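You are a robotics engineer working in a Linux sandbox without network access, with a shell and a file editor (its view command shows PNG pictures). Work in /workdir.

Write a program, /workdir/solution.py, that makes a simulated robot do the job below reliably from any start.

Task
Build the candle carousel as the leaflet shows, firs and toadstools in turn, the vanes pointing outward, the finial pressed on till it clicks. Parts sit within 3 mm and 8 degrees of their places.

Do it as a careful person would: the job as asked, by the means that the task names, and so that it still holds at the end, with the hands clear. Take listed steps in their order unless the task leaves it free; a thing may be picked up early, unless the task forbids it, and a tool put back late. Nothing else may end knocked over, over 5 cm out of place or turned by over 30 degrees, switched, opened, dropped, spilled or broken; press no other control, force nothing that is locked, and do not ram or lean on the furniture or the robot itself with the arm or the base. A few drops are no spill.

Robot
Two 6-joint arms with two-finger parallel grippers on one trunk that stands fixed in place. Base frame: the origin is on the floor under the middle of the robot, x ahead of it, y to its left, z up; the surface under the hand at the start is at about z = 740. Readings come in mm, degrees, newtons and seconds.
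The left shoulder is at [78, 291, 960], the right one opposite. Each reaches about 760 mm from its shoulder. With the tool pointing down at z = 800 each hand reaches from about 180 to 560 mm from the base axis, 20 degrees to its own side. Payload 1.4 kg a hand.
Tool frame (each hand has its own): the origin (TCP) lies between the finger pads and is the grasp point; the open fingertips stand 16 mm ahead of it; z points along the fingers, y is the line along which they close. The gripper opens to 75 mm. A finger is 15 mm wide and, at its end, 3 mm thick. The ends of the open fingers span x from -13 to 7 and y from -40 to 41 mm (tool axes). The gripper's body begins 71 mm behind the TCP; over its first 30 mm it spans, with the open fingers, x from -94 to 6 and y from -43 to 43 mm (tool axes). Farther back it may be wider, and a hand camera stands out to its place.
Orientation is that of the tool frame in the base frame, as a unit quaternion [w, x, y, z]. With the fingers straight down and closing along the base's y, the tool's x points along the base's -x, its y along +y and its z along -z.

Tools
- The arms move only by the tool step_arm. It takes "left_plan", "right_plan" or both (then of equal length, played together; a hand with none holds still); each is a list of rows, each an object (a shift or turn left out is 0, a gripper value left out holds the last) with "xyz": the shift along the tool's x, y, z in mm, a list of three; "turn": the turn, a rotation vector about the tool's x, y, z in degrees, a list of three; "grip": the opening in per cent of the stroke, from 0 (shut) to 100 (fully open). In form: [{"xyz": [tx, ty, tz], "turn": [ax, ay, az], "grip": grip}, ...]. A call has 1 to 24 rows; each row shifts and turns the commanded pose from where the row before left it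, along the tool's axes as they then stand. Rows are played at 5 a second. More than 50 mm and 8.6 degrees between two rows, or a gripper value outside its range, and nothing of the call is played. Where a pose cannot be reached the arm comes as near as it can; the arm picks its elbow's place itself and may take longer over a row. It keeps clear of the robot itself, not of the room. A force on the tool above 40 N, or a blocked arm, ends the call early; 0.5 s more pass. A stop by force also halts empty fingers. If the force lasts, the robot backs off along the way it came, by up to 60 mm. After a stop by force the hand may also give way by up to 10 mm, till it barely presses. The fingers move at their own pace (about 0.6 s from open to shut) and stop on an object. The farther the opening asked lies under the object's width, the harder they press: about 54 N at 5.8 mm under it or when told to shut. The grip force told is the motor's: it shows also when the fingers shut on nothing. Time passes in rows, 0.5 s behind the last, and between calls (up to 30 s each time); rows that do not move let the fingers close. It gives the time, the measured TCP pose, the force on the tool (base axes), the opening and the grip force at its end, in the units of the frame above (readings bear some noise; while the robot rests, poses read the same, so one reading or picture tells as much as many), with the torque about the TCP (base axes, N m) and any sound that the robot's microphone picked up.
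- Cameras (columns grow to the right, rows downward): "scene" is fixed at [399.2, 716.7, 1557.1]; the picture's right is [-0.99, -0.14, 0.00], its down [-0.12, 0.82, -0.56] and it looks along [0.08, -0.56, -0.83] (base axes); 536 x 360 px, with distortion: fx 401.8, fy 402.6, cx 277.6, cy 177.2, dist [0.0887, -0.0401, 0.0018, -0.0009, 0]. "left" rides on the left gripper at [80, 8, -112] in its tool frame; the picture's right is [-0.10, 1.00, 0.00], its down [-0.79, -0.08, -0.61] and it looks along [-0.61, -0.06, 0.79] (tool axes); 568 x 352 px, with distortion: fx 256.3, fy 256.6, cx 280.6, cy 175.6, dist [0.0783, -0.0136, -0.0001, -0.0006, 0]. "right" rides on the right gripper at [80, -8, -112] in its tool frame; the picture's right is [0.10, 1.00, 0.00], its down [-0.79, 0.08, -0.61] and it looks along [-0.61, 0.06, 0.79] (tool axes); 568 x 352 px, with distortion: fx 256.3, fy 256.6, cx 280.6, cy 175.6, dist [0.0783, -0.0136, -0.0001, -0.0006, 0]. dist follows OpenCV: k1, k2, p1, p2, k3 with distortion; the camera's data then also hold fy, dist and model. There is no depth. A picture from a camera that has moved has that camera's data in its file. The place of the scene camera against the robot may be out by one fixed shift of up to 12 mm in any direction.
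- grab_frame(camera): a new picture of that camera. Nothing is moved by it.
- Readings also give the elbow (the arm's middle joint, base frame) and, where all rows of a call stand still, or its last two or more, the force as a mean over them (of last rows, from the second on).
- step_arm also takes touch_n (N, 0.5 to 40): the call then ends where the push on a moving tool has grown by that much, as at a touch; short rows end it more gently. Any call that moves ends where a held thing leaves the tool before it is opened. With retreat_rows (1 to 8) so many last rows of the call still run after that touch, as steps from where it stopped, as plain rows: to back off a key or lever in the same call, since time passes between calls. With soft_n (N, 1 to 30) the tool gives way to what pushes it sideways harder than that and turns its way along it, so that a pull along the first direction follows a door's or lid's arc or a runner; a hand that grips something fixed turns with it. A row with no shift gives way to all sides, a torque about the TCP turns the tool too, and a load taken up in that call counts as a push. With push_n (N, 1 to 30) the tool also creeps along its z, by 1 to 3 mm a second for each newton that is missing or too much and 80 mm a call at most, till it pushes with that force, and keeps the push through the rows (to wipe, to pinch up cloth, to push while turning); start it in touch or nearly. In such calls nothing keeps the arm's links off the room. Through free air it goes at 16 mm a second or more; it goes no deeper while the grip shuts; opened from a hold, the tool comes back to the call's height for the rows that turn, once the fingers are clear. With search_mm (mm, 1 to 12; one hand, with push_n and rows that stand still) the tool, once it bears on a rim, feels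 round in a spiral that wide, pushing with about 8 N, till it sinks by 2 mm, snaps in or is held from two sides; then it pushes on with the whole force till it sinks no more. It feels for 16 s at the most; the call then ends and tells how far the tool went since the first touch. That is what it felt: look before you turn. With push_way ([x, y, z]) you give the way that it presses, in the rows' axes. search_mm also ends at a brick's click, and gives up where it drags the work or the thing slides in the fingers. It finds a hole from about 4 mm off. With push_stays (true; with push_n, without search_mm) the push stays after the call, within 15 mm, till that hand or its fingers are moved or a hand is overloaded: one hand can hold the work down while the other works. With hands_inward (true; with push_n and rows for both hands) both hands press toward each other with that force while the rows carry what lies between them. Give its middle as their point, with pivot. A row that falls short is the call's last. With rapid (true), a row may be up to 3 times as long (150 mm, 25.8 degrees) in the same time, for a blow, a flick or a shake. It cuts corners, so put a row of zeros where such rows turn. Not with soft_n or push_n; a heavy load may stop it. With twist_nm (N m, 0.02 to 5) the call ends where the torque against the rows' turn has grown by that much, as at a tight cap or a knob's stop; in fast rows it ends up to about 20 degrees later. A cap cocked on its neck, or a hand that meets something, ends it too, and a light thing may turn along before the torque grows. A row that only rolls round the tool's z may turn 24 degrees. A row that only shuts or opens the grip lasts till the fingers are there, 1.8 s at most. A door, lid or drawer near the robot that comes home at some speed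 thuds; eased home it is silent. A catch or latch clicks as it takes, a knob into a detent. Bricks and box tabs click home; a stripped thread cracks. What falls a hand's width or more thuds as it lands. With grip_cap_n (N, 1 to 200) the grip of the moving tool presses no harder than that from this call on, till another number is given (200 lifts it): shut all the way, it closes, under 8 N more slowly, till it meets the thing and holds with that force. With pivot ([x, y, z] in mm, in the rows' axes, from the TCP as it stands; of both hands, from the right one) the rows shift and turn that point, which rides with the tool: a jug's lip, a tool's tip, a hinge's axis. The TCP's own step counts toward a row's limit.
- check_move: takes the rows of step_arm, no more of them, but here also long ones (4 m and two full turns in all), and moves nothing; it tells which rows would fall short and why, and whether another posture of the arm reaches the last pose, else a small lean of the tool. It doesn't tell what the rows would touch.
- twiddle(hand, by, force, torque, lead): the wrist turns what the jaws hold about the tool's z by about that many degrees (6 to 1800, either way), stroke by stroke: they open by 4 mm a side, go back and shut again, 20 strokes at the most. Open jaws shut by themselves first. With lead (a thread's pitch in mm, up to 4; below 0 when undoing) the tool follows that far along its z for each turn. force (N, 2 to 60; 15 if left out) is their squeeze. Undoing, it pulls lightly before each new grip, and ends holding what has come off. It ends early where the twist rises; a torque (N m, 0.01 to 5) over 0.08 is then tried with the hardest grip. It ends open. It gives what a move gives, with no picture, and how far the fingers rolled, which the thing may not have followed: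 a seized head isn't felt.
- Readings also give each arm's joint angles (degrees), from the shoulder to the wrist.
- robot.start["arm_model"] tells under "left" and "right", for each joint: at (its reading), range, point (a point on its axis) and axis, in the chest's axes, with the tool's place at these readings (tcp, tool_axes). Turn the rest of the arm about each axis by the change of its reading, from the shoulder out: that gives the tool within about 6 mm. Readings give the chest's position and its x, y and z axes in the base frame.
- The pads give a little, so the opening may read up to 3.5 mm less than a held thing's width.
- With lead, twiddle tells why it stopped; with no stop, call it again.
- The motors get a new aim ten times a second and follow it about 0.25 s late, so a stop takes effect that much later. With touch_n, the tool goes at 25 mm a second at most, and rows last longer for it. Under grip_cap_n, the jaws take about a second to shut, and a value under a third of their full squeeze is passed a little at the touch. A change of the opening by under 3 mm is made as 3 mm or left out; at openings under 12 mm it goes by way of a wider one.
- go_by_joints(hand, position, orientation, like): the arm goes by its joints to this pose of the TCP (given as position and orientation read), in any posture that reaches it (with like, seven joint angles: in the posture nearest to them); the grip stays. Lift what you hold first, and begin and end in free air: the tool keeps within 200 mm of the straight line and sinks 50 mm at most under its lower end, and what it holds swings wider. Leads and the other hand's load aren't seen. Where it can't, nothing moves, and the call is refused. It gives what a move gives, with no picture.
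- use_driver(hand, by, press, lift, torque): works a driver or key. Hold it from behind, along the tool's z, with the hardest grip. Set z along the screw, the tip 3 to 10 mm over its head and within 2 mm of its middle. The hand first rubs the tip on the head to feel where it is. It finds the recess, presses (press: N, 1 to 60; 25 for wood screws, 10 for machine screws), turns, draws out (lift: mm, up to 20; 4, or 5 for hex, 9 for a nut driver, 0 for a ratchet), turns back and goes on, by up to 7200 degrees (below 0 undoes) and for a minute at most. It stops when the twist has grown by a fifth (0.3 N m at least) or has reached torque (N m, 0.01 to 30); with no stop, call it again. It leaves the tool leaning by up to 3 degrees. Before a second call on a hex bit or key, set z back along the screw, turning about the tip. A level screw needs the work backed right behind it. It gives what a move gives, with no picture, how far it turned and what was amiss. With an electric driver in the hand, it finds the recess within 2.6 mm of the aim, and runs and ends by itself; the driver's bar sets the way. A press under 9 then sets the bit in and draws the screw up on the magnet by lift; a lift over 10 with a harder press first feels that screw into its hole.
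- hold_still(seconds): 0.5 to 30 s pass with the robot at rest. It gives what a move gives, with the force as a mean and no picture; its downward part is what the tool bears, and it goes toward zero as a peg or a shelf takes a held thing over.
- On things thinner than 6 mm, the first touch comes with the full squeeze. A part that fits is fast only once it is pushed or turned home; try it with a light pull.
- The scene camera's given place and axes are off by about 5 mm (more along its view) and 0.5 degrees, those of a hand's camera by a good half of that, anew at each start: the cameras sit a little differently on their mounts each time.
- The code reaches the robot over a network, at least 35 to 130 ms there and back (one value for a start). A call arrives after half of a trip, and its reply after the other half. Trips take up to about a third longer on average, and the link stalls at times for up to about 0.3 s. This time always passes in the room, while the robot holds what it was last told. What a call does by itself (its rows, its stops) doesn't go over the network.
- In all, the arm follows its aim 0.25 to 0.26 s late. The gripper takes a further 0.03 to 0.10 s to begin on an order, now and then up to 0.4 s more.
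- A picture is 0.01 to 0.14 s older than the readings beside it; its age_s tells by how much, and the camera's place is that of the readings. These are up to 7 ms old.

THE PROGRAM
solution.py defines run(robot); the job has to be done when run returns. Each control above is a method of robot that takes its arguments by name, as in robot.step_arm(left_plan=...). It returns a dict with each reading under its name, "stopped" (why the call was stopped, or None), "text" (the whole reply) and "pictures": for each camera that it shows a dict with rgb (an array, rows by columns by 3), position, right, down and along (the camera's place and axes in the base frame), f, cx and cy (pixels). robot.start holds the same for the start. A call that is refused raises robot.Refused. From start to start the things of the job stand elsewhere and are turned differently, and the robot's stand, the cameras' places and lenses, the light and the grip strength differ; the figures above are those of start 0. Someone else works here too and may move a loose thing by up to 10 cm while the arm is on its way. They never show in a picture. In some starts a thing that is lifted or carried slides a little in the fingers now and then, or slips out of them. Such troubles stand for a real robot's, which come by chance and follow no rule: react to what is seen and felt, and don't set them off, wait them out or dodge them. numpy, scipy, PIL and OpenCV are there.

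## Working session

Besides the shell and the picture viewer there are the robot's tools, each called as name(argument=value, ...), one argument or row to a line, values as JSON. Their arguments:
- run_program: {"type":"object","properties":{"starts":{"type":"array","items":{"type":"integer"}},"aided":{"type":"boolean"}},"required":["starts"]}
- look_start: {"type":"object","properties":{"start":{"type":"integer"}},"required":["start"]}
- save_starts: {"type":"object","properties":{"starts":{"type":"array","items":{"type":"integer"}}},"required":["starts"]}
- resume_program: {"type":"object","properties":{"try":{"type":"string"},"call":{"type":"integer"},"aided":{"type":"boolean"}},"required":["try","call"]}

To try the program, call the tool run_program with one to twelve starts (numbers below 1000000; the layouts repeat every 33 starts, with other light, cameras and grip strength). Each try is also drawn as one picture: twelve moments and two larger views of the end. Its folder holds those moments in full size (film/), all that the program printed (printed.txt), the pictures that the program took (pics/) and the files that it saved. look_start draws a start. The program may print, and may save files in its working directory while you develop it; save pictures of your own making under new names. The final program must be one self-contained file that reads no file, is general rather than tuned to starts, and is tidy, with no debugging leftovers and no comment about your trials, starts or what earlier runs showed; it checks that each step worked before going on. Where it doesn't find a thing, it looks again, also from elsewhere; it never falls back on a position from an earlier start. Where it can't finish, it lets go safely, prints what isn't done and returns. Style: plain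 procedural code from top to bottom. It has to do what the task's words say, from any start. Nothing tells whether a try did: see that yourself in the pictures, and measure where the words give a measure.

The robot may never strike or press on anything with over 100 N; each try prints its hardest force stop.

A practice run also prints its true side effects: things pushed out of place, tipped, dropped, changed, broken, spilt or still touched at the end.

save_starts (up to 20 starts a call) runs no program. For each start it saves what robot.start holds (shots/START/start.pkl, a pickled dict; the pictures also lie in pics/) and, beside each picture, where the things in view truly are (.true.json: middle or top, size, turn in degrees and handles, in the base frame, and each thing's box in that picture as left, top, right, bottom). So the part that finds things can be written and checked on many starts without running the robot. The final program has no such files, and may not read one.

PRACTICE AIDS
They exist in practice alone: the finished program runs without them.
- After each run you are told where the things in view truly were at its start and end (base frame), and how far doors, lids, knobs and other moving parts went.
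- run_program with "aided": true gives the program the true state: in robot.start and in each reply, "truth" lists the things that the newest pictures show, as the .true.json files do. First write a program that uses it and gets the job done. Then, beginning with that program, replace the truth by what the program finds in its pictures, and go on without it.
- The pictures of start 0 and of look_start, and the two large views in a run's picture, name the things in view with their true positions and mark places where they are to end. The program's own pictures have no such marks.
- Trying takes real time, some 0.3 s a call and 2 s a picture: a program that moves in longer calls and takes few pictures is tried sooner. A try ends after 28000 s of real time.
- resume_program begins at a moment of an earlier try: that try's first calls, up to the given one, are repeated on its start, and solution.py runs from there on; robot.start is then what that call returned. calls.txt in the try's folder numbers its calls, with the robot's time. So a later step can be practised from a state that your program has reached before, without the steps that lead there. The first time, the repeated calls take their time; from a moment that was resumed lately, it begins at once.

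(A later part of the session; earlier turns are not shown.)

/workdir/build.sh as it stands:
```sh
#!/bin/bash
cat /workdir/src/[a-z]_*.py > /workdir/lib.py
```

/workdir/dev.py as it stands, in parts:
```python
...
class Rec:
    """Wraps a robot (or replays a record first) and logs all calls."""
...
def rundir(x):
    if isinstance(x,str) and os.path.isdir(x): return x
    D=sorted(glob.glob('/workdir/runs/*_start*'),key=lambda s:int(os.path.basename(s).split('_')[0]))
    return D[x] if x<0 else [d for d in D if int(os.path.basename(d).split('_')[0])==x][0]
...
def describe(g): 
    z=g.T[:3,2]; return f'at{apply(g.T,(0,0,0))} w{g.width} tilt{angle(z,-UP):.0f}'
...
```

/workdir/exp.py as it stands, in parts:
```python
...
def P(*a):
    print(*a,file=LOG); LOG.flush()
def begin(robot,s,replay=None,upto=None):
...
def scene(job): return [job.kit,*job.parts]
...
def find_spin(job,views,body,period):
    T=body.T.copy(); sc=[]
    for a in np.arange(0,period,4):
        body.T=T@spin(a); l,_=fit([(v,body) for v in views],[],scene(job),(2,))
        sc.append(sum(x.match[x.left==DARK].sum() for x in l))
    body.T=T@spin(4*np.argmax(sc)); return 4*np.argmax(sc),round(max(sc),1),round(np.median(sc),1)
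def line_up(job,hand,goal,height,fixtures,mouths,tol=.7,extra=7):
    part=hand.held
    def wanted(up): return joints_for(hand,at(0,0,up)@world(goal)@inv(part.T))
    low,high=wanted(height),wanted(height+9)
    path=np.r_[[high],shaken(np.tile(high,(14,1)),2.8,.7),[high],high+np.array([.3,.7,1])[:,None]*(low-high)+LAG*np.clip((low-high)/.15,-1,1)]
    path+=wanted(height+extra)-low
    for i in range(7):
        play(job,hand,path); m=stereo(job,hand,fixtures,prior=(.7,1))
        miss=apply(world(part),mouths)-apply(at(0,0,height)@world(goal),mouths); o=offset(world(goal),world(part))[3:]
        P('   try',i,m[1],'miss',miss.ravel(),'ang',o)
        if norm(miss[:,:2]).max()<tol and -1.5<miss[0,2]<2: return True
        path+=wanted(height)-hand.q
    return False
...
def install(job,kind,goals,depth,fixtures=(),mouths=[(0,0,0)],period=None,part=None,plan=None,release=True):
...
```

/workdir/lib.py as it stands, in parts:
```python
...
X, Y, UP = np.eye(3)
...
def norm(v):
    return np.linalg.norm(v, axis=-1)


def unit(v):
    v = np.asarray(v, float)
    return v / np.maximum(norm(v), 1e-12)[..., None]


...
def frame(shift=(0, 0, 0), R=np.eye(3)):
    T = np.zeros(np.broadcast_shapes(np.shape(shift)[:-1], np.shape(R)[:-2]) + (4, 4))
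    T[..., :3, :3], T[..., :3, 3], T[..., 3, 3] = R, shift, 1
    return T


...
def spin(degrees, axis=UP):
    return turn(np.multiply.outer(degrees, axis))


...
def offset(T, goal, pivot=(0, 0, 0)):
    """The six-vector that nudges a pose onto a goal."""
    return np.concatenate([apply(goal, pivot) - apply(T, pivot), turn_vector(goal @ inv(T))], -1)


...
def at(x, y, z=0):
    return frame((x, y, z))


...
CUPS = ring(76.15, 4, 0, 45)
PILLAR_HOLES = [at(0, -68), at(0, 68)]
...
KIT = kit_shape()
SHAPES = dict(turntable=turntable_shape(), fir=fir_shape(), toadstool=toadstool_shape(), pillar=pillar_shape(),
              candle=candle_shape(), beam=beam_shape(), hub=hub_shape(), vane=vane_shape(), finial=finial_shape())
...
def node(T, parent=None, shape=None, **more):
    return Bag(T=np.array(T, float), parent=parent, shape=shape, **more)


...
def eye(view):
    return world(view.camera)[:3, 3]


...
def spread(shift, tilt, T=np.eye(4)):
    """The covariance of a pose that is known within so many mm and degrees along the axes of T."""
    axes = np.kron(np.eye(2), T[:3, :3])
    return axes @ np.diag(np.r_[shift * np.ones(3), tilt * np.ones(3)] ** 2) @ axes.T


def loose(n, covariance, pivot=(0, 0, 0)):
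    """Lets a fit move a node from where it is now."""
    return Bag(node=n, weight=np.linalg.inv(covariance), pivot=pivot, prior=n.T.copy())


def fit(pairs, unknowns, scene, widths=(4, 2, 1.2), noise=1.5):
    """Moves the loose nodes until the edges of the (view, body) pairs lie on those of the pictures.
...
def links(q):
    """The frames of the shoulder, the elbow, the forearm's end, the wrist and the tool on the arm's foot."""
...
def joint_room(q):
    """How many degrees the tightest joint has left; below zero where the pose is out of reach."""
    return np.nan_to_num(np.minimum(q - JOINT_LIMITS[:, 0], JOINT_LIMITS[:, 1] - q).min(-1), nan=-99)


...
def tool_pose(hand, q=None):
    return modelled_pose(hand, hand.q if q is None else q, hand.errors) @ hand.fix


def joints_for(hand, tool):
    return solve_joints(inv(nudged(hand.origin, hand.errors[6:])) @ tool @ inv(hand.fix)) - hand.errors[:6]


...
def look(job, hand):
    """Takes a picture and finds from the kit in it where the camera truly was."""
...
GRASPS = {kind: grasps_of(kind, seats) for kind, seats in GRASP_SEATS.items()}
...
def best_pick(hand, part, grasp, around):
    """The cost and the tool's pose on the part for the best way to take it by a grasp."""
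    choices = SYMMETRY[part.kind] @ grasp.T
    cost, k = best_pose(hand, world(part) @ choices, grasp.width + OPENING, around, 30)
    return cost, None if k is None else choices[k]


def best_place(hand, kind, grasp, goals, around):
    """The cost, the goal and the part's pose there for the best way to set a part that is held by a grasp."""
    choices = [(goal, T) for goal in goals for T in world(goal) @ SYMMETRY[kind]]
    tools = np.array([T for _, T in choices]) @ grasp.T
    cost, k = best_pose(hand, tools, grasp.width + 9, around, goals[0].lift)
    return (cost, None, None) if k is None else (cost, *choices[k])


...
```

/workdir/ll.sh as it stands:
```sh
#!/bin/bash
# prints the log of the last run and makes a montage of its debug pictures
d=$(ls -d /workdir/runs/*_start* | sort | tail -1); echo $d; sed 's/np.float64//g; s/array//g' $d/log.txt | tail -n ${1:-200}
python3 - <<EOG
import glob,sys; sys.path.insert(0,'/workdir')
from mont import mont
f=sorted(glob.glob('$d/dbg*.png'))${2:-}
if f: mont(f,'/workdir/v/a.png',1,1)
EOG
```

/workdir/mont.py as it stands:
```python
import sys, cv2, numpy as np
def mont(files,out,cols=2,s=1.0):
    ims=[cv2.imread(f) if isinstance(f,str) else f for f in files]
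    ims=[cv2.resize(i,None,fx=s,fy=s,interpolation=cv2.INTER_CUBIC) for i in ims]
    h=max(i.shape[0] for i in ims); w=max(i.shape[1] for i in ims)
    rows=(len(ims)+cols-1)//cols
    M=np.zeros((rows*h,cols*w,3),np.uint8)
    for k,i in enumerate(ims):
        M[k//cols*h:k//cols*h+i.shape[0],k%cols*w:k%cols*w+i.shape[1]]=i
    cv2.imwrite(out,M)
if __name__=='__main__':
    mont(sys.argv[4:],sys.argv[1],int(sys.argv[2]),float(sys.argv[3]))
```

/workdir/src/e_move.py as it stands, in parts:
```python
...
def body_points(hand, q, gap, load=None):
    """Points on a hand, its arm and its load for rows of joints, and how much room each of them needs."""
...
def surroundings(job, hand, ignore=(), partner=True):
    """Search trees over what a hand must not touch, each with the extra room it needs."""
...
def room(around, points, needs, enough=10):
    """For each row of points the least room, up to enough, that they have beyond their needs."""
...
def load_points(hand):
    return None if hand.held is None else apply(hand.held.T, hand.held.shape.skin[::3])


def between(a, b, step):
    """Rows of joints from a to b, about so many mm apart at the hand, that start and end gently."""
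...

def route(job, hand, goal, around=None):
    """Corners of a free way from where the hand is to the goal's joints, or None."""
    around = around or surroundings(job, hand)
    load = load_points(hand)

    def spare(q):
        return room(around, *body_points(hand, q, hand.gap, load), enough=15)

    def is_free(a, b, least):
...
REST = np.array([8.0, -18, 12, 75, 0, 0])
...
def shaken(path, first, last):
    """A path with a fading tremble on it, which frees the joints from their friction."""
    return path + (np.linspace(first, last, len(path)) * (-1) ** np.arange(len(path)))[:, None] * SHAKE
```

View /workdir/runs/014_start27/film.png

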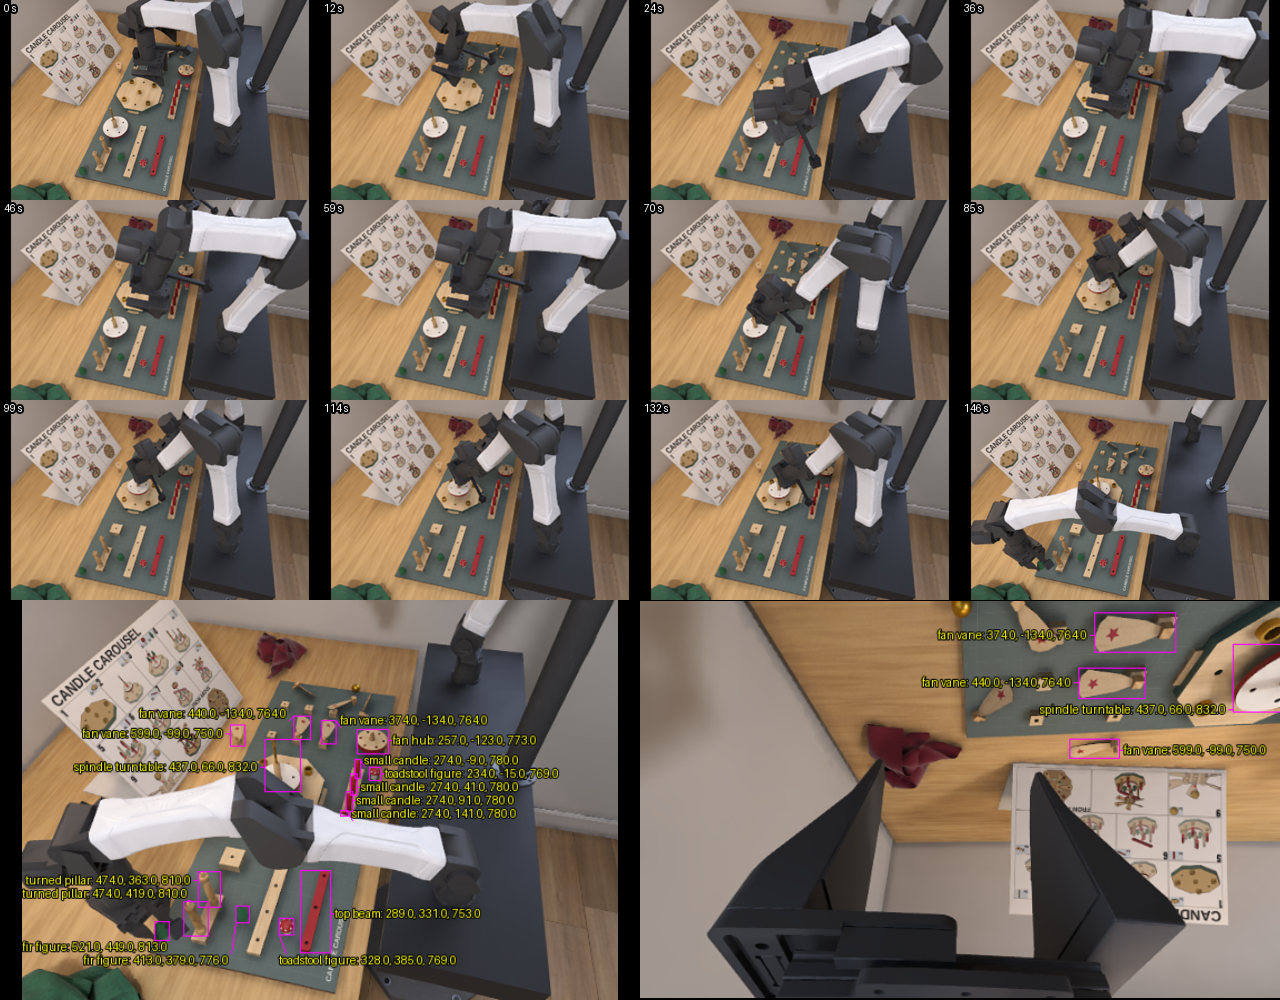

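```bash
cd /workdir; python3 - <<'EOF'
import re
s=open('src/e_move.py').read()
a=s.index('def route('); b=s.index('REST = ')
new='''def waysides(hand, q):
    """Rows of joints by which a hand may leave a pose, or come to it."""
    tool = tool_pose(hand, q)
    outward = unit(tool[:3, 3] * (1, 1, 0))
    poses = [at(0, 0, lift) @ tool for lift in (50, 100, 170)]
    poses += [at(0, 0, 20) @ tool @ at(0, 0, -60), frame(40 * outward + 60 * UP) @ tool, frame(50 * outward + 10 * UP) @ tool]
    tucked = [q + share * (np.r_[q[0], REST[1:]] - q) for share in (0.4, 1)]
    return [q] + [way for way in [*joints_for(hand, np.array(poses)), *tucked] if joint_room(way) > -2]


def route(job, hand, goal, around=None):
    """Corners of a free way from where the hand is to the goal's joints, or None. A roomy way is preferred."""
    around = around or surroundings(job, hand)
    load = load_points(hand)

    def spare(q):
        return room(around, *body_points(hand, q, hand.gap, load), enough=15)

    def is_free(a, b, growth):
        path = between(a, b, 18)
        distances = norm(links(path)[-1][:, None, :3, 3] - links(ends)[-1][:, :3, 3])
        wanted = np.minimum(12, (least + growth * distances).min(1))
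        return all((spare(path[k::4]) >= wanted[k::4] - 1).all() for k in range(min(4, len(path))))

    ends = np.array([hand.q, goal])
    least = spare(ends)
    ways = [[a, b] for a in waysides(hand, hand.q) for b in waysides(hand, goal)]
    ways += [[a, REST * (hand.side * share, 1, 1, 1, 1, 1), b] for a, b in ways for share in (-3, 1)]
    ways.sort(key=lambda way: norm(np.diff([hand.q, *way, goal], axis=0)).sum() + 5 * len(way))
    for growth in (0.2, 0.03):
        known = {}
        for way in ways:
            legs = {a.tobytes() + b.tobytes(): (a, b) for a, b in zip([hand.q, *way], [*way, goal]) if norm(a - b) > 1e-6}
            if all(known.get(key, True) for key in legs) and all(
                    key in known or known.setdefault(key, is_free(*leg, growth)) for key, leg in legs.items()):
                return [b for a, b in legs.values()]
    return None


'''
open('src/e_move.py','w').write(s[:a]+new+s[b:])
s=open('exp.py').read()
s=s.replace("shaken(np.tile(high,(14,1)),2.8,.7)","shaken(np.tile(high,(18,1)),4.2,1)")
open('exp.py','w').write(s)
EOF
./build.sh
cat > solution.py <<'EOF'
import sys; sys.path.insert(0,'/workdir')
from exp import *
def run(robot):
    R,job=begin(robot,27)
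    tt,h,g=install(job,'turntable',[node(at(0,0,7.8),lift=30)],21.8)
    V=[look(job,x) for x in job.hands]; P(find_spin(job,V,tt,90)); fit([(v,tt) for v in V],[loose(tt,spread(1,(2,2,8)))],scene(job)); P(offset(np.eye(4),tt.T))
    for k,a in(('fir',0),('toadstool',90)):
        goals=[node(spin(a+b)@at(33,0,26.3),tt,lift=20) for b in(0,180)]
        for i in range(2): install(job,k,goals,7.5,[tt])
    goals=[node(T@at(0,0,4.7),lift=25) for T in PILLAR_HOLES]
    for i in range(2): install(job,'pillar',goals,13)
    goals=[node(frame(c+[0,0,18]),lift=25) for c in CUPS]
    for i in range(4): install(job,'candle',goals,11.7)
EOF
```

```text
(no output)
```

run_program(
  starts=[27],
)

```text
start 27: the program ran to its end; ended at 848 s after 500 calls; force stops 0; side effects: none; picture: runs/016_start27/film.png
truly, at the start (base frame, mm): spindle turntable middle [474.0, 266.0, 824.0], turned -90.0 degrees; fir figure middle [523.0, 453.0, 776.0], turned 171.0 degrees; toadstool figure middle [328.0, 385.0, 769.0], turned -105.0 degrees; fir figure middle [413.0, 379.0, 776.0], turned 93.0 degrees; toadstool figure middle [234.0, -15.0, 769.0], turned -105.0 degrees; turned pillar middle [474.0, 419.0, 810.0], turned -90.0 degrees; turned pillar middle [474.0, 363.0, 810.0], turned -90.0 degrees; top beam middle [289.0, 331.0, 753.0], turned -90.0 degrees; small candle middle [274.0, 141.0, 780.0], turned -90.0 degrees; small candle middle [274.0, 91.0, 780.0], turned -90.0 degrees; small candle middle [274.0, 41.0, 780.0], turned -90.0 degrees; small candle middle [274.0, -9.0, 780.0], turned -90.0 degrees; fan hub middle [257.0, -123.0, 773.0], turned -60.0 degrees; fan vane middle [374.0, -134.0, 764.0], turned -90.0 degrees; fan vane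 middle [440.0, -134.0, 764.0], turned -90.0 degrees; fan vane middle [599.0, -99.0, 750.0], turned -65.0 degrees
truly, at the end (base frame, mm): spindle turntable middle [438.0, 66.0, 832.0], turned -118.0 degrees; fir figure middle [428.0, 97.0, 811.0], turned -102.0 degrees; toadstool figure middle [470.0, 76.0, 803.0], turned -123.0 degrees; fir figure middle [448.0, 34.0, 811.0], turned -40.0 degrees; toadstool figure middle [406.0, 56.0, 803.0], turned 131.0 degrees; turned pillar middle [438.0, 134.0, 814.0], turned -131.0 degrees; turned pillar middle [437.0, -2.0, 814.0], turned -140.0 degrees; top beam middle [289.0, 331.0, 753.0], turned -90.0 degrees; small candle middle [384.0, 120.0, 798.0], turned -110.0 degrees; small candle middle [492.0, 12.0, 798.0], turned -110.0 degrees; small candle middle [491.0, 119.0, 798.0], turned -58.0 degrees; small candle middle [384.0, 12.0, 798.0], turned -59.0 degrees; fan hub middle [257.0, -123.0, 773.0], turned -60.0 degrees; fan vane middle [374.0, -134.0, 764.0], turned -90.0 degrees; fan vane middle [440.0, -134.0, 764.0], turned -90.0 degrees; fan vane middle [599.0, -99.0, 750.0], turned -65.0 degrees
```

```bash
cd /workdir; ./ll.sh 150 '[2:6]'
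```

```text
/workdir/runs/016_start27
  left 0.8 [ 0.32 -0.02 -0.01 -0.03 -0.21 -0.44] []
  time 36 79
(np.int64(52), (59.2), (2.7))
[  0.32  -0.02   7.8    0.1   -0.21 -69.28]
pick fir at[ 0. -0. 29.] w24.4 tilt0 moved [-0.52  0.03  0.29] err [ 1.88  0.92 -1.09] [ 0.37  0.8  -1.71]
  gap 23.0 23.0 force [-2.4 -0.8 -1.1]
  inhand 0.73 [ 0.4  -0.81 -1.71 -2.35 -0.17 -0.03]
  stereo ([(0.69), (0.74)], ([-0.14,  0.05,  0.13, -0.3 ,  0.16, -0.01]))
   try 0 [(0.7), (0.74)] miss [-0.73 -1.88  7.39] ang [-0.23  0.34 -0.15]
   try 1 [(0.69), (0.75)] miss [ 0.9  -0.09  0.6 ] ang [-0.17 -0.01  0.14]
   try 2 [(0.69), (0.75)] miss [-0.86  1.12 -0.81] ang [0.31 0.2  0.05]
   try 3 [(0.69), (0.77)] miss [ 0.85 -0.85  0.34] ang [-0.29 -0.14 -0.1 ]
   try 4 [(0.68), (0.74)] miss [-0.5   0.09 -0.29] ang [ 0.26  0.13 -0.17]
  first [-0.09  0.16  1.75] [-0.1 -0.3  0.5]
  second [-0.92 -0.58 -1.5 ] [-0.6  0.7  4.3] []
  seated [(0.68), (0.65)] [ 0.06 -0.48 -2.43 -0.88  0.11 -0.13]
  left 0.69 [-0.08 -0.61  0.21 -0.3  -0.21 -0.11] [([  0.24,  -0.26,   7.91,  -1.22,  -1.38, -69.52])]
  time 40 122
pick fir at[-0. -0. 29.] w24.4 tilt0 moved [ 0.02 -0.04 -0.02] err [1.36 1.62 1.11] [-0.41  0.59 -0.26]
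  gap 22.9 22.9 force [-0.8  0.2 -1.1]
  inhand 0.66 [ 0.66 -0.66 -2.51 -2.51 -1.04  0.06]
  stereo ([(0.7), (0.55)], ([-0.31, -0.07,  0.42, -0.36,  0.39,  0.04]))
   try 0 [(0.67), (0.58)] miss [-1.3  -2.29  8.13] ang [ 0.34 -0.01 -0.19]
   try 1 [(0.6), (0.76)] miss [ 0.5   0.04 -1.28] ang [-0.02  0.5   0.  ]
  first [0.53 0.15 2.  ] [ 2.  -1.7  0.6]
  second [ 0.09 -1.08 -2.55] [-0.2  0.4  3.7] []
  seated [(0.58), (0.74)] [-0.6  -0.44  1.01 -1.47 -1.53  0.82]
  left 0.74 [-0.21 -0.38  0.41 -0.42  0.02  0.61] [([ -0.04,   0.33,   7.73,  -0.17,   0.07, -70.27])]
  time 40 155
pick toadstool at[ 0. -0. 31.] w24.8 tilt0 moved [ 0.11 -0.05 -0.09] err [1.6  1.14 0.51] [ 0.27  1.27 -0.35]
  gap 23.4 23.4 force [ 0.1 -0.5 -1.1]
  inhand 0.76 [-0.19 -0.32  0.11 -0.96  0.21 -0.02]
  stereo ([(0.9), (0.75)], ([ 0.11,  0.03, -0.25, -0.18, -0.32, -0.09]))
   try 0 [(0.83), (0.52)] miss [-2.98 -1.89  7.37] ang [ 0.21  0.56 -0.14]
   try 1 [(0.71), (0.52)] miss [0.37 0.6  0.75] ang [ 0.19 -0.24  0.16]
   try 2 [(0.73), (0.51)] miss [-0.64 -0.4  -0.11] ang [-0.23  0.15 -0.19]
   try 3 [(0.72), (0.52)] miss [ 0.32 -1.23 -0.27] ang [-0.22 -0.05  0.03]
   try 4 [(0.72), (0.5)] miss [ 0.62  0.39 -0.02] ang [0.28 0.06 0.01]
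   try 5 [(0.74), (0.48)] miss [-0.11  0.98 -0.42] ang [-0.   -0.07  0.09]
   try 6 [(0.74), (0.48)] miss [-0.1   0.79 -2.58] ang [0.06 0.17 0.09]
  first [0.31 1.   1.65] [ 1.7 -1.5 -0.6]
  second [ 0.12 -0.15 -2.06] [-2.7  2.   4. ] []
  seated [(0.68), (0.31)] [-0.13  0.54  0.16  0.82 -1.94 -0.5 ]
  left 0.8 [ 0.09  0.68  0.48  1.29  0.05 -0.47] [([ -0.44,   0.01,   7.77,  -1.57,   1.29, -69.59])]
  time 51 203
pick toadstool at[ 0. -0. 31.] w24.8 tilt0 moved [ 0.03  0.11 -0.02] err [ 1.41 -0.24 -0.99] [-0.86  0.26 -0.37]
  gap 23.5 23.5 force [-0.2  0.  -0.9]
  inhand 0.72 [-0.36 -0.18 -0.85 -3.03 -0.56 -0.06]
  stereo ([(0.76), (0.63)], ([-0.04, -0.12,  0.19, -0.78,  0.29, -0.14]))
   try 0 [(0.73), (0.65)] miss [ 0.51 -0.64  7.07] ang [0.03 0.26 0.35]
   try 1 [(0.74), (0.62)] miss [-0.4  -0.4   0.26] ang [-0.17  0.18  0.44]
  first [-0.67 -0.47  3.14] [-0.4 -0.2  0.6]
  second [-0.97  1.3  -2.6 ] [-2.5  2.1  4. ] []
  seated [(0.75), (0.42)] [ -4.61   9.88  -1.15  -2.56   1.29 -16.32]
  left 0.77 [ -4.45   8.96   0.08   0.1    1.16 -16.61] [([  0.28,   0.11,   7.98,   0.24,   0.17, -56.35])]
  time 35 237
pick pillar at[ 0.27 -1.51 63.29] w15.1 tilt50 moved [-0.13 -0.13  0.  ] err [ 0.59  2.67 -0.29] [ 0.72  0.37 -0.1 ]
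  gap 13.6 13.6 force [-0.3 -0.5 -1.5]
  inhand 0.7 [ 0.28 -0.16 -0.3  -0.25  0.47  0.44]
  stereo ([(0.71), (0.7)], ([ 0.12,  0.02,  0.35,  0.13, -0.66, -0.17]))
   try 0 [(0.67), (0.59)] miss [-1.78 -0.79  5.42] ang [0.44 0.61 0.22]
   try 1 [(0.68), (0.59)] miss [-0.53 -0.99  0.43] ang [-0.01  0.17 -0.21]
   try 2 [(0.69), (0.56)] miss [-0.3   0.72 -0.7 ] ang [0.08 0.13 0.14]
   try 3 [(0.7), (0.55)] miss [ 0.48  1.75 -1.17] ang [0.11 0.15 0.26]
   try 4 [(0.68), (0.61)] miss [-0.94 -1.62  0.81] ang [-0.08 -0.   -0.11]
   try 5 [(0.67), (0.59)] miss [ 1.23 -0.27  0.49] ang [-0.16 -0.23 -0.1 ]
   try 6 [(0.69), (0.57)] miss [-0.81  0.93 -0.66] ang [0.12 0.23 0.11]
  first [-0.3   1.05  8.49] [-0.1 -0.6  2.6]
  second [ 2.9  -1.43 -0.52] [-4.2  2.1  6.6] []
  seated [(0.7), (0.69)] [ 1.33 -0.61 -0.11 -0.44  0.16  0.02]
  left 0.8 [ 0.61  0.11  0.36  0.01 -0.07  0.06] []
  time 51 284
pick pillar at[ 0.06 -0.34 63.97] w15.1 tilt10 moved [-0.09 -0.09  0.09] err [ 1.34  0.41 -0.2 ] [ 1.34  0.41 -0.2 ]
  gap 13.6 13.6 force [-0.3 -0.4 -0.8]
  inhand 0.7 [ 0.09 -0.17  0.21 -0.01  0.56 -0.  ]
  stereo ([(0.7), (0.74)], ([-0.53, -0.09,  0.53, -0.13,  0.35, -0.04]))
   try 0 [(0.69), (0.71)] miss [-0.49 -1.64  8.41] ang [ 0.07  0.12 -0.05]
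   try 1 [(0.64), (0.71)] miss [-1.51 -0.84 -2.13] ang [-0.01  0.24  0.08]
   try 2 [(0.68), (0.72)] miss [ 0.98 -1.09  2.27] ang [-0.09 -0.18 -0.09]
   try 3 [(0.66), (0.68)] miss [-1.76  0.89 -1.94] ang [ 0.16  0.26 -0.07]
   try 4 [(0.68), (0.66)] miss [ 0.63  0.31 -0.48] ang [ 0.23 -0.14  0.  ]
   try 5 [(0.64), (0.69)] miss [ 0.29  0.69 -0.62] ang [-0.07  0.17  0.19]
   try 6 [(0.66), (0.73)] miss [ 1.6  -0.44  1.81] ang [-0.09 -0.32 -0.03]
  first [ 2.25 -0.57 12.9 ] [ 2.9 -1.6  5.4]
   try 0 [(0.66), (0.71)] miss [-1.86 -1.19  2.84] ang [0.27 0.29 0.14]
   try 1 [(0.67), (0.69)] miss [ 1.39 -1.01 -0.16] ang [-0.06 -0.21 -0.23]
   try 2 [(0.66), (0.72)] miss [-0.06 -0.38  1.78] ang [-0.05  0.03  0.13]
  first [-0.05 -0.47 10.39] [ 0.  -0.5  0.8]
  second [ 0.34 -0.04 -0.34] [ 0.1 -0.3  6.1] []
  seated [(0.67), (0.75)] [-0.08 -0.45  0.11 -0.17 -0.38  0.05]
  left 0.74 [-0.24 -0.47  0.22 -0.18  0.1   0.05] []
  time 58 339
pick candle at[ 1.21 -0.44 46.53] w13.8 tilt40 moved [0.14 0.09 0.13] err [-0.04  1.13 -1.06] [-0.23  0.92 -1.45]
  gap 12.6 12.6 force [ 0.6  0.3 -0.7]
  inhand 0.87 [ 0.04  0.06  0.27  0.13 -1.23 -0.03]
  stereo ([(0.86), (0.55)], ([-0.72,  0.06,  0.33,  0.03,  1.23,  0.07]))
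   try 0 [(0.9), (0.69)] miss [ 0.87 -2.76  8.84] ang [ 0.05 -0.01 -0.27]
   try 1 [(0.88), (0.71)] miss [0.14 0.58 1.3 ] ang [ 0.18 -0.    0.18]
  first [-0.02  0.21  6.91] [0.8 0.9 1.5]
  second [ 0.58  0.97 -1.08] [-1.4 -1.3  4.8] []
  seated [(0.87), (0.7)] [ 0.72  0.96 -0.83  0.42 -0.11  0.11]
  left 0.88 [ 0.76  0.8  -0.61  0.22  0.02  0.15] []
  time 24 369
pick candle at[ 0.59 -0.34 46.88] w13.8 tilt20 moved [-0.05  0.09  0.01] err [ 1.62  1.65 -2.04] [-0.28  1.25 -1.95]
  gap 12.6 12.6 force [ 0.3  0.5 -1.2]
  inhand 0.91 [-0.04  0.03  0.01 -0.11 -0.48  0.06]
  stereo ([(0.92), (0.74)], ([ 0.06,  0.02, -0.12,  0.21, -0.1 , -0.15]))
   try 0 [(0.9), (0.75)] miss [ 0.32 -0.8   9.9 ] ang [ 0.05 -0.33  0.02]
   try 1 [(0.83), (0.64)] miss [-0.6  -0.76 -2.33] ang [-0.31  0.62 -0.03]
   try 2 [(0.89), (0.67)] miss [1.23 0.48 3.19] ang [ 0.11 -0.4  -0.  ]
   try 3 [(0.9), (0.71)] miss [-0.53 -0.16 -3.82] ang [-0.11  0.1  -0.  ]
   try 4 [(0.86), (0.64)] miss [-0.03 -0.55  0.39] ang [-0.07  0.11 -0.03]
  first [ 0.99 -0.91 10.99] [0.3 0.  0.7]
   try 0 [(0.89), (0.71)] miss [-0.77 -0.29  6.13] ang [ 0.2  -0.31  0.17]
   try 1 [(0.84), (0.61)] miss [ 0.23 -0.39 -1.06] ang [-0.18  0.25  0.09]
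  first [0.28 0.1  7.94] [-0.5 -0.2  0.1]
  second [ 0.32  0.53 -1.07] [-2.1 -1.7  4.8] []
  seated [(0.89), (0.57)] [ 0.15 -0.   -0.6   0.16  0.35  0.04]
  left 0.9 [ 0.15 -0.26 -0.53 -0.51  0.51  0.05] []
  time 41 416
pick candle at[-0.27 -0.22 46.97] w13.8 tilt10 moved [ 0.   -0.01  0.15] err [ 0.77  2.2  -0.2 ] [-0.08  1.06 -0.51]
  gap 12.5 12.5 force [-0.3  0.8 -1.5]
  inhand 0.9 [-0.1  -0.29 -0.12 -0.46 -0.02  0.08]
  stereo ([(0.9), (0.78)], ([ 0.68,  0.07, -0.78,  0.22, -0.41,  0.12]))
   try 0 [(0.82), (0.8)] miss [-0.6  -1.15  7.48] ang [0.18 0.25 0.15]
   try 1 [(0.84), (0.8)] miss [ 1.06 -0.06  1.62] ang [-0.11 -0.16  0.08]
   try 2 [(0.81), (0.69)] miss [-1.73 -0.17 -1.23] ang [-0.08  0.36 -0.25]
   try 3 [(0.84), (0.84)] miss [ 1.1  -0.37  0.64] ang [-0.01 -0.34  0.04]
   try 4 [(0.85), (0.73)] miss [-0.68 -0.43 -0.13] ang [0.01 0.07 0.01]
   try 5 [(0.71), (0.68)] miss [-0.17  0.9  -0.77] ang [ 0.13 -0.43  0.11]
   try 6 [(0.76), (0.65)] miss [ 0.59 -0.59 -0.41] ang [-0.14 -0.03 -0.08]
  first [-0.33 -0.79  7.2 ] [ 0.5 -0.3  1.4]
  second [-0.36 -0.91 -0.58] [-1.1  1.4  4.7] []
  seated [(0.82), (0.58)] [ 0.24  0.23  0.25 -0.17 -0.49 -0.15]
  left 0.85 [ 0.54 -0.73  0.18 -1.1  -0.76 -0.07] []
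  time 37 461
pick candle at[-1.21 -0.44 46.53] w13.8 tilt40 moved [0.04 0.04 0.05] err [0.45 2.18 0.76] [0.1  1.8  0.32]
  gap 12.6 12.6 force [-0.1 -0.2 -1.8]
  inhand 0.84 [ 0.72 -0.23  0.51 -0.72 -1.63  0.42]
  stereo ([(0.83), (0.62)], ([ 0.05,  0.03,  0.02,  0.07,  0.46, -0.2 ]))
   try 0 [(0.87), (0.66)] miss [-0.44 -2.3   6.84] ang [0.19 0.68 0.25]
   try 1 [(0.88), (0.72)] miss [-1.    1.12 -0.17] ang [ 0.12  0.44 -0.05]
   try 2 [(0.88), (0.66)] miss [ 1.75 -0.57 -0.03] ang [0.15 0.09 0.13]
   try 3 [(0.86), (0.7)] miss [-1.5  -0.29 -0.36] ang [ 0.12  0.17 -0.12]
   try 4 [(0.85), (0.64)] miss [0.34 0.2  0.26] ang [-0.29 -0.23 -0.03]
  first [0.06 0.13 7.09] [-1.3  1.5  1.2]
  second [ 0.96 -0.1  -0.93] [-0.9  2.   5.9] []
  seated [(0.87), (0.56)] [ 0.82 -0.76 -0.62 -0.5  -0.59  0.06]
  left 0.81 [ 0.49 -0.75 -0.66 -0.44  0.25 -0.  ] []
  time 30 500
```

View /workdir/v/a.png

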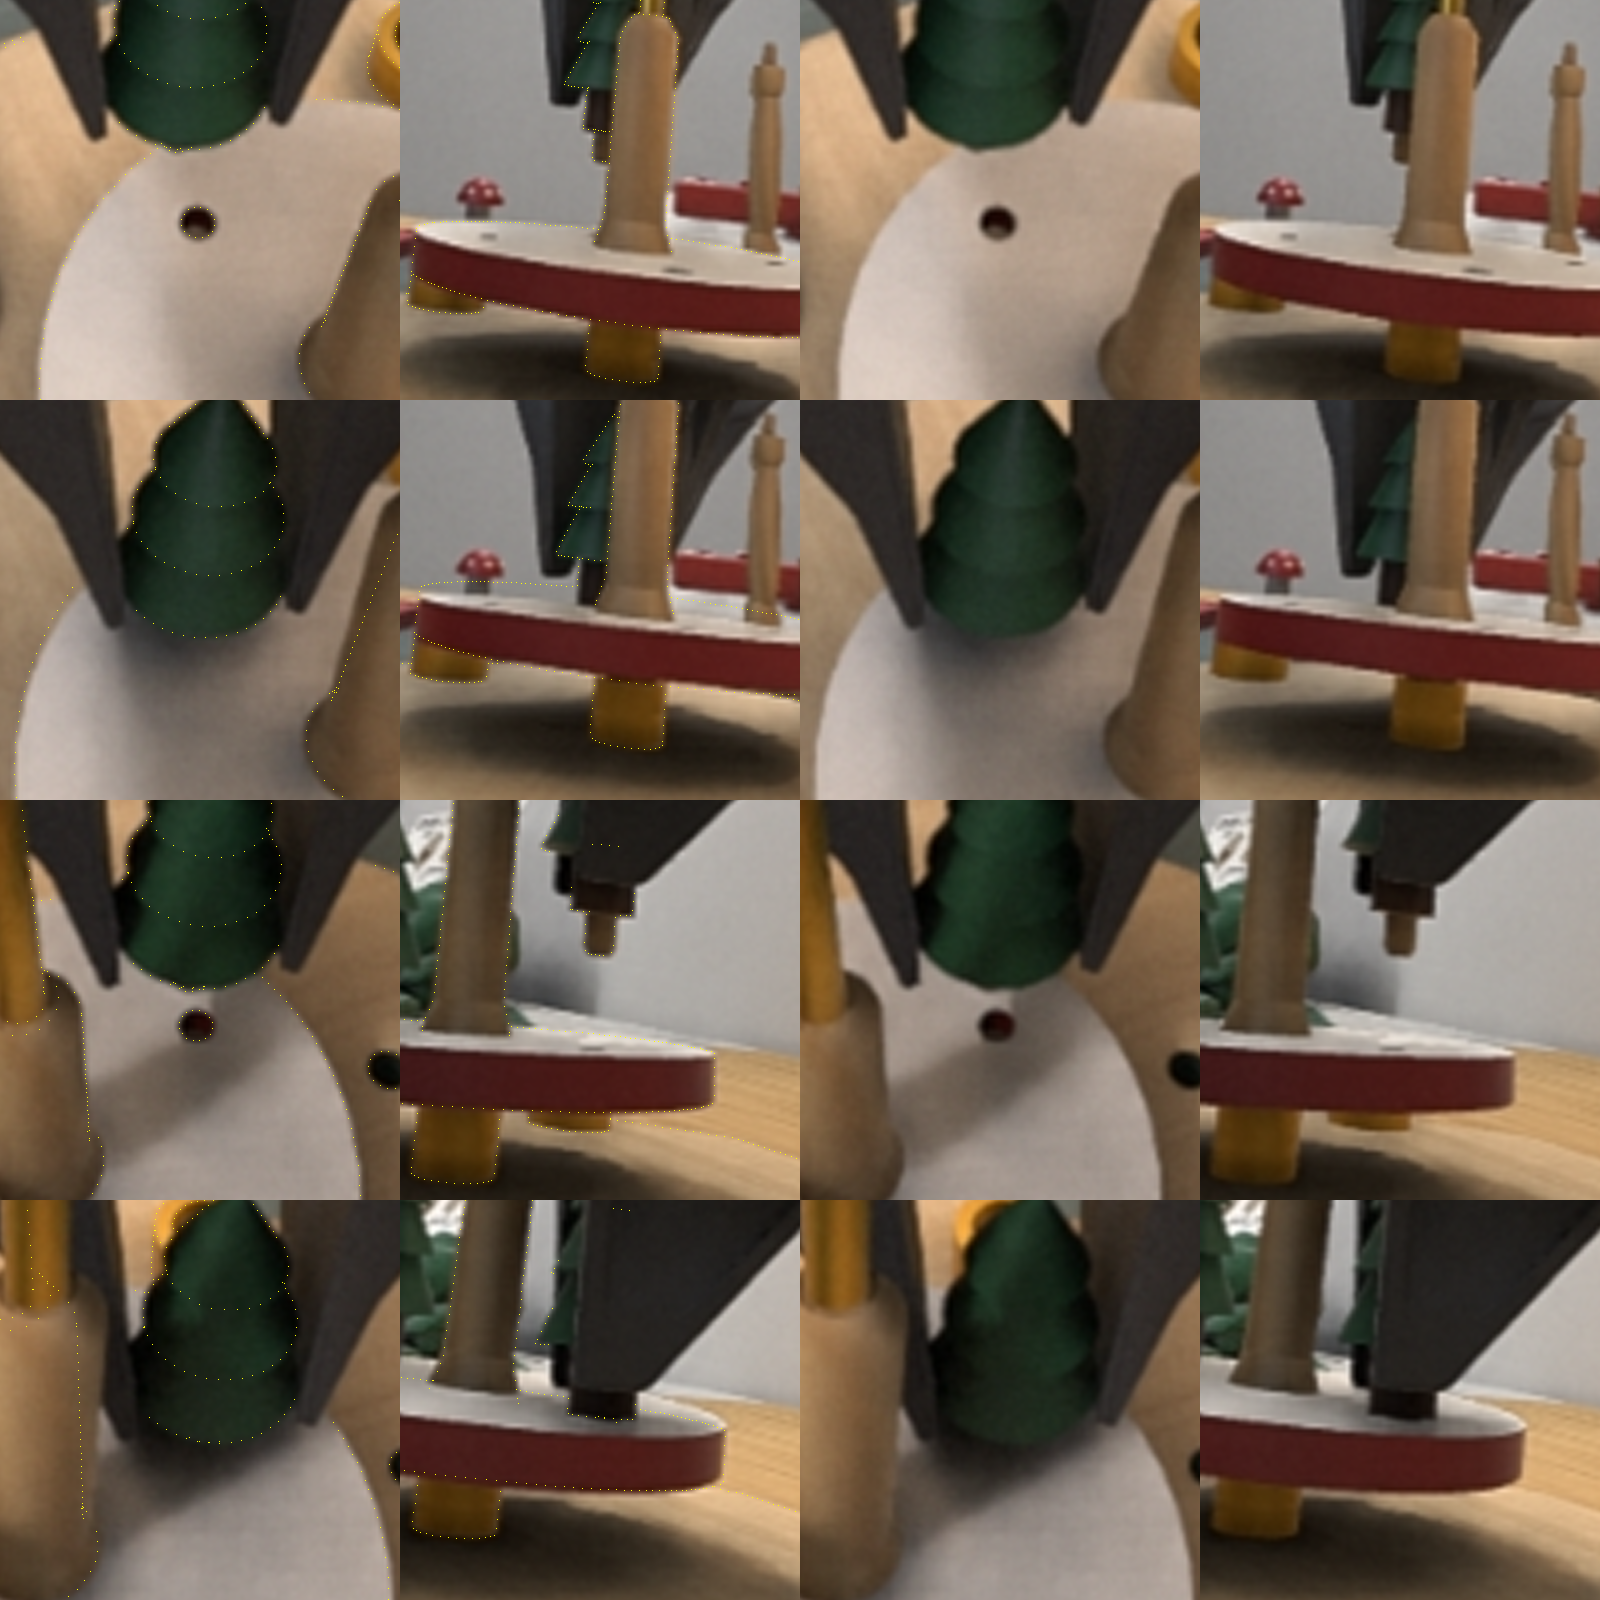

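```bash
cd /workdir; cat >> exp.py <<'EOF'
def ckpt(job,name=None,**more):
    r=job.robot; job.robot=None; n=len(r.log)+getattr(job,'base',0)
    pickle.dump((job,n,more),open(name or f'ck{n:04d}.pkl','wb')); job.robot=r; return n
def restore(robot,f):
    job,n,more=pickle.load(open(f,'rb')); job.base=n; job.robot=Rec(robot)
    for p in job.parts: p.shape=SHAPES[p.kind]
    job.kit.shape=KIT
    return job,Bag(**more)
EOF
cat > t.py <<'EOF'
import exp
from exp import *
exp.P=lambda *a:None
exp.save=lambda *a:None
R,job=begin(None,27,replay=rundir(16))
tt,h,g=install(job,'turntable',[node(at(0,0,7.8),lift=30)],21.8)
V=[look(job,x) for x in job.hands]; find_spin(job,V,tt,90); fit([(v,tt) for v in V],[loose(tt,spread(1,(2,2,8)))],scene(job))
for k,a in(('fir',0),('toadstool',90)):
    goals=[node(spin(a+b)@at(33,0,26.3),tt,lift=20) for b in(0,180)]
    for i in range(2): install(job,k,goals,7.5,[tt])
goals=[node(T@at(0,0,4.7),lift=25) for T in PILLAR_HOLES]
for i in range(2): install(job,'pillar',goals,13)
goals=[node(frame(c+[0,0,18]),lift=25) for c in CUPS]
for i in range(4): install(job,'candle',goals,11.7)
print(ckpt(job,'/workdir/ck16.pkl'))
EOF
time python3 t.py; tail -3 runs/016_start27/calls.txt
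```

```text
500
498 847.6 s step_arm
499 847.7 s grab_frame
500 847.8 s grab_frame
real	0m50.487s
user	0m50.268s
sys	0m0.294s
```

View /workdir/runs/016_start27/film.png

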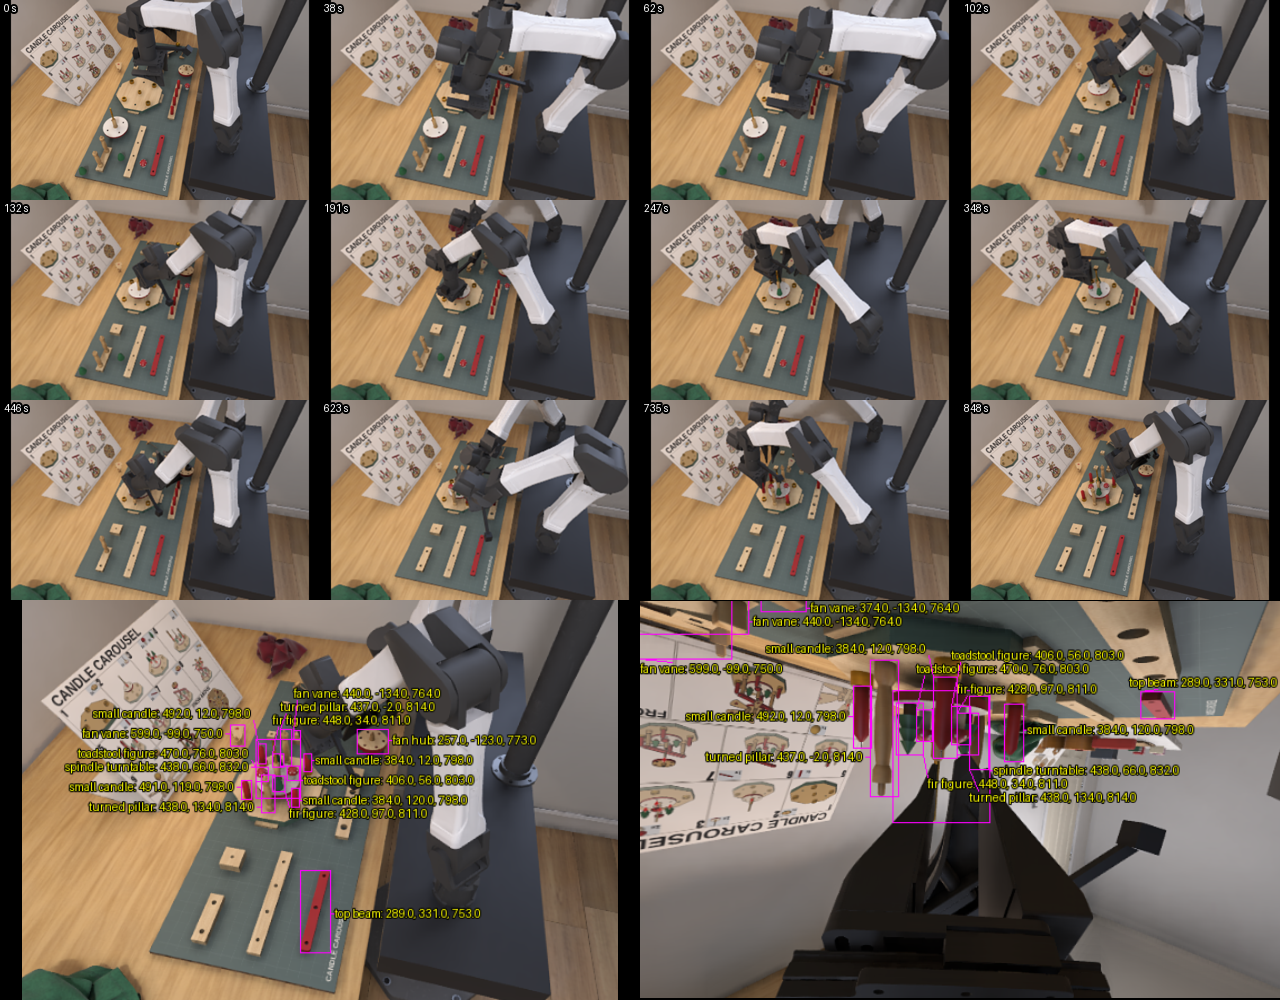

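```bash
cd /workdir; cat > t.py <<'EOF'
from exp import *
job,n,_=pickle.load(open('ck16.pkl','rb'))
b=[p for p in job.parts if p.kind=='beam'][0]; print(b.T)
goals=[node(at(0,0,112.4)@spin(90),lift=55)]
print(len(GRASPS['beam']))
for hand in job.hands:
    around=surroundings(job,hand,[b],partner=False)
    for g in GRASPS['beam']:
        c=best_pick(hand,b,g,around)[0]; d=best_place(hand,'beam',g,goals,around)[0]
        if c<np.inf or d<np.inf and hand.side>0 and g.T[0,3]>20 and g.width>10: print(hand.name,describe(g),g.T[:3,2],round(c,1),round(d,1))
EOF
python3 t.py | head -70
```

```text
[[  -0.      1.     -0.06 -147.56]
 [  -1.     -0.      0.    265.32]
 [   0.      0.06    1.     -0.15]
 [   0.      0.      0.      1.  ]]
564
left at[30.64  0.    6.55] w18 tilt70 [-0.94  0.   -0.34] inf 8.7
left at[36.28  0.    8.6 ] w18 tilt70 [-0.94  0.   -0.34] inf 8.8
left at[30.2  0.   7.5] w18 tilt60 [-0.87  0.   -0.5 ] inf 6.8
left at[35.39  0.   10.5 ] w18 tilt60 [-0.87  0.   -0.5 ] inf 6.1
left at[29.6   0.    8.36] w18 tilt50 [-0.77  0.   -0.64] inf 6.0
left at[34.19  0.   12.21] w18 tilt50 [-0.77  0.   -0.64] inf 6.0
left at[28.86  0.    9.1 ] w18 tilt40 [-0.64  0.   -0.77] inf 6.2
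left at[32.71  0.   13.69] w18 tilt40 [-0.64  0.   -0.77] inf 5.2
left at[28.   0.   9.7] w18 tilt30 [-0.5   0.   -0.87] inf 5.5
left at[31.    0.   14.89] w18 tilt30 [-0.5   0.   -0.87] inf 4.9
left at[27.05  0.   10.14] w18 tilt20 [-0.34  0.   -0.94] inf 5.8
left at[29.1   0.   15.78] w18 tilt20 [-0.34  0.   -0.94] inf 5.5
left at[26.04  0.   10.41] w18 tilt10 [-0.17  0.   -0.98] inf 6.7
left at[27.08  0.   16.32] w18 tilt10 [-0.17  0.   -0.98] inf 6.7
left at[25.   0.  10.5] w18 tilt0 [ 0.  0. -1.] inf 6.7
left at[23.96  0.   10.41] w18 tilt10 [ 0.17  0.   -0.98] inf 1.7
left at[22.92  0.   16.32] w18 tilt10 [ 0.17  0.   -0.98] inf 2.2
left at[22.95  0.   10.14] w18 tilt20 [ 0.34  0.   -0.94] inf 1.7
left at[20.9   0.   15.78] w18 tilt20 [ 0.34  0.   -0.94] inf 1.8
left at[22.   0.   9.7] w18 tilt30 [ 0.5   0.   -0.87] inf 2.0
left at[21.14  0.    9.1 ] w18 tilt40 [ 0.64  0.   -0.77] inf 2.2
left at[20.4   0.    8.36] w18 tilt50 [ 0.77  0.   -0.64] inf 2.5
left at[22.   0.   9.7] w18 tilt30 [ 0.5  -0.   -0.87] inf 8.5
left at[25.  -0.  10.5] w18 tilt0 [-0.  0. -1.] inf 3.7
left at[25.  -0.  16.5] w18 tilt0 [-0.  0. -1.] inf 4.3
left at[26.04 -0.   10.41] w18 tilt10 [-0.17  0.   -0.98] inf 1.6
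left at[27.08 -0.   16.32] w18 tilt10 [-0.17  0.   -0.98] inf 1.6
left at[27.05 -0.   10.14] w18 tilt20 [-0.34  0.   -0.94] inf 1.9
left at[29.1  -0.   15.78] w18 tilt20 [-0.34  0.   -0.94] inf 1.8
left at[28.  -0.   9.7] w18 tilt30 [-0.5   0.   -0.87] inf 1.9
left at[31.   -0.   14.89] w18 tilt30 [-0.5   0.   -0.87] inf 1.8
left at[28.86 -0.    9.1 ] w18 tilt40 [-0.64  0.   -0.77] inf 2.1
left at[32.71 -0.   13.69] w18 tilt40 [-0.64  0.   -0.77] inf 2.1
left at[29.6  -0.    8.36] w18 tilt50 [-0.77  0.   -0.64] inf 2.4
left at[34.19 -0.   12.21] w18 tilt50 [-0.77  0.   -0.64] inf 2.4
left at[30.2 -0.   7.5] w18 tilt60 [-0.87  0.   -0.5 ] inf 2.7
left at[35.39 -0.   10.5 ] w18 tilt60 [-0.87  0.   -0.5 ] inf 2.7
left at[30.64 -0.    6.55] w18 tilt70 [-0.94  0.   -0.34] inf 6.5
left at[36.28 -0.    8.6 ] w18 tilt70 [-0.94  0.   -0.34] inf 6.7
left at[50.64  0.    6.55] w18 tilt70 [-0.94  0.   -0.34] inf 8.9
left at[56.28  0.    8.6 ] w18 tilt70 [-0.94  0.   -0.34] inf 8.8
left at[50.2  0.   7.5] w18 tilt60 [-0.87  0.   -0.5 ] inf 5.3
left at[55.39  0.   10.5 ] w18 tilt60 [-0.87  0.   -0.5 ] inf 5.1
left at[49.6   0.    8.36] w18 tilt50 [-0.77  0.   -0.64] inf 5.1
left at[54.19  0.   12.21] w18 tilt50 [-0.77  0.   -0.64] inf 5.0
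left at[48.86  0.    9.1 ] w18 tilt40 [-0.64  0.   -0.77] inf 4.9
left at[52.71  0.   13.69] w18 tilt40 [-0.64  0.   -0.77] inf 4.2
left at[48.   0.   9.7] w18 tilt30 [-0.5   0.   -0.87] inf 5.2
left at[51.    0.   14.89] w18 tilt30 [-0.5   0.   -0.87] inf 3.9
left at[47.05  0.   10.14] w18 tilt20 [-0.34  0.   -0.94] inf 5.4
left at[49.1   0.   15.78] w18 tilt20 [-0.34  0.   -0.94] inf 4.5
left at[46.04  0.   10.41] w18 tilt10 [-0.17  0.   -0.98] inf 6.1
left at[47.08  0.   16.32] w18 tilt10 [-0.17  0.   -0.98] inf 5.7
left at[45.   0.  10.5] w18 tilt0 [ 0.  0. -1.] inf 7.3
left at[45.   0.  16.5] w18 tilt0 [ 0.  0. -1.] inf 7.0
left at[43.96  0.   10.41] w18 tilt10 [ 0.17  0.   -0.98] inf 2.9
left at[42.92  0.   16.32] w18 tilt10 [ 0.17  0.   -0.98] inf 3.3
left at[42.95  0.   10.14] w18 tilt20 [ 0.34  0.   -0.94] inf 1.4
left at[40.9   0.   15.78] w18 tilt20 [ 0.34  0.   -0.94] inf 1.4
left at[42.   0.   9.7] w18 tilt30 [ 0.5   0.   -0.87] inf 1.6
left at[39.    0.   14.89] w18 tilt30 [ 0.5   0.   -0.87] inf 1.6
left at[41.14  0.    9.1 ] w18 tilt40 [ 0.64  0.   -0.77] inf 2.6
left at[37.29  0.   13.69] w18 tilt40 [ 0.64  0.   -0.77] inf 2.0
left at[40.4   0.    8.36] w18 tilt50 [ 0.77  0.   -0.64] inf 3.1
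left at[35.81  0.   12.21] w18 tilt50 [ 0.77  0.   -0.64] inf 2.3
```

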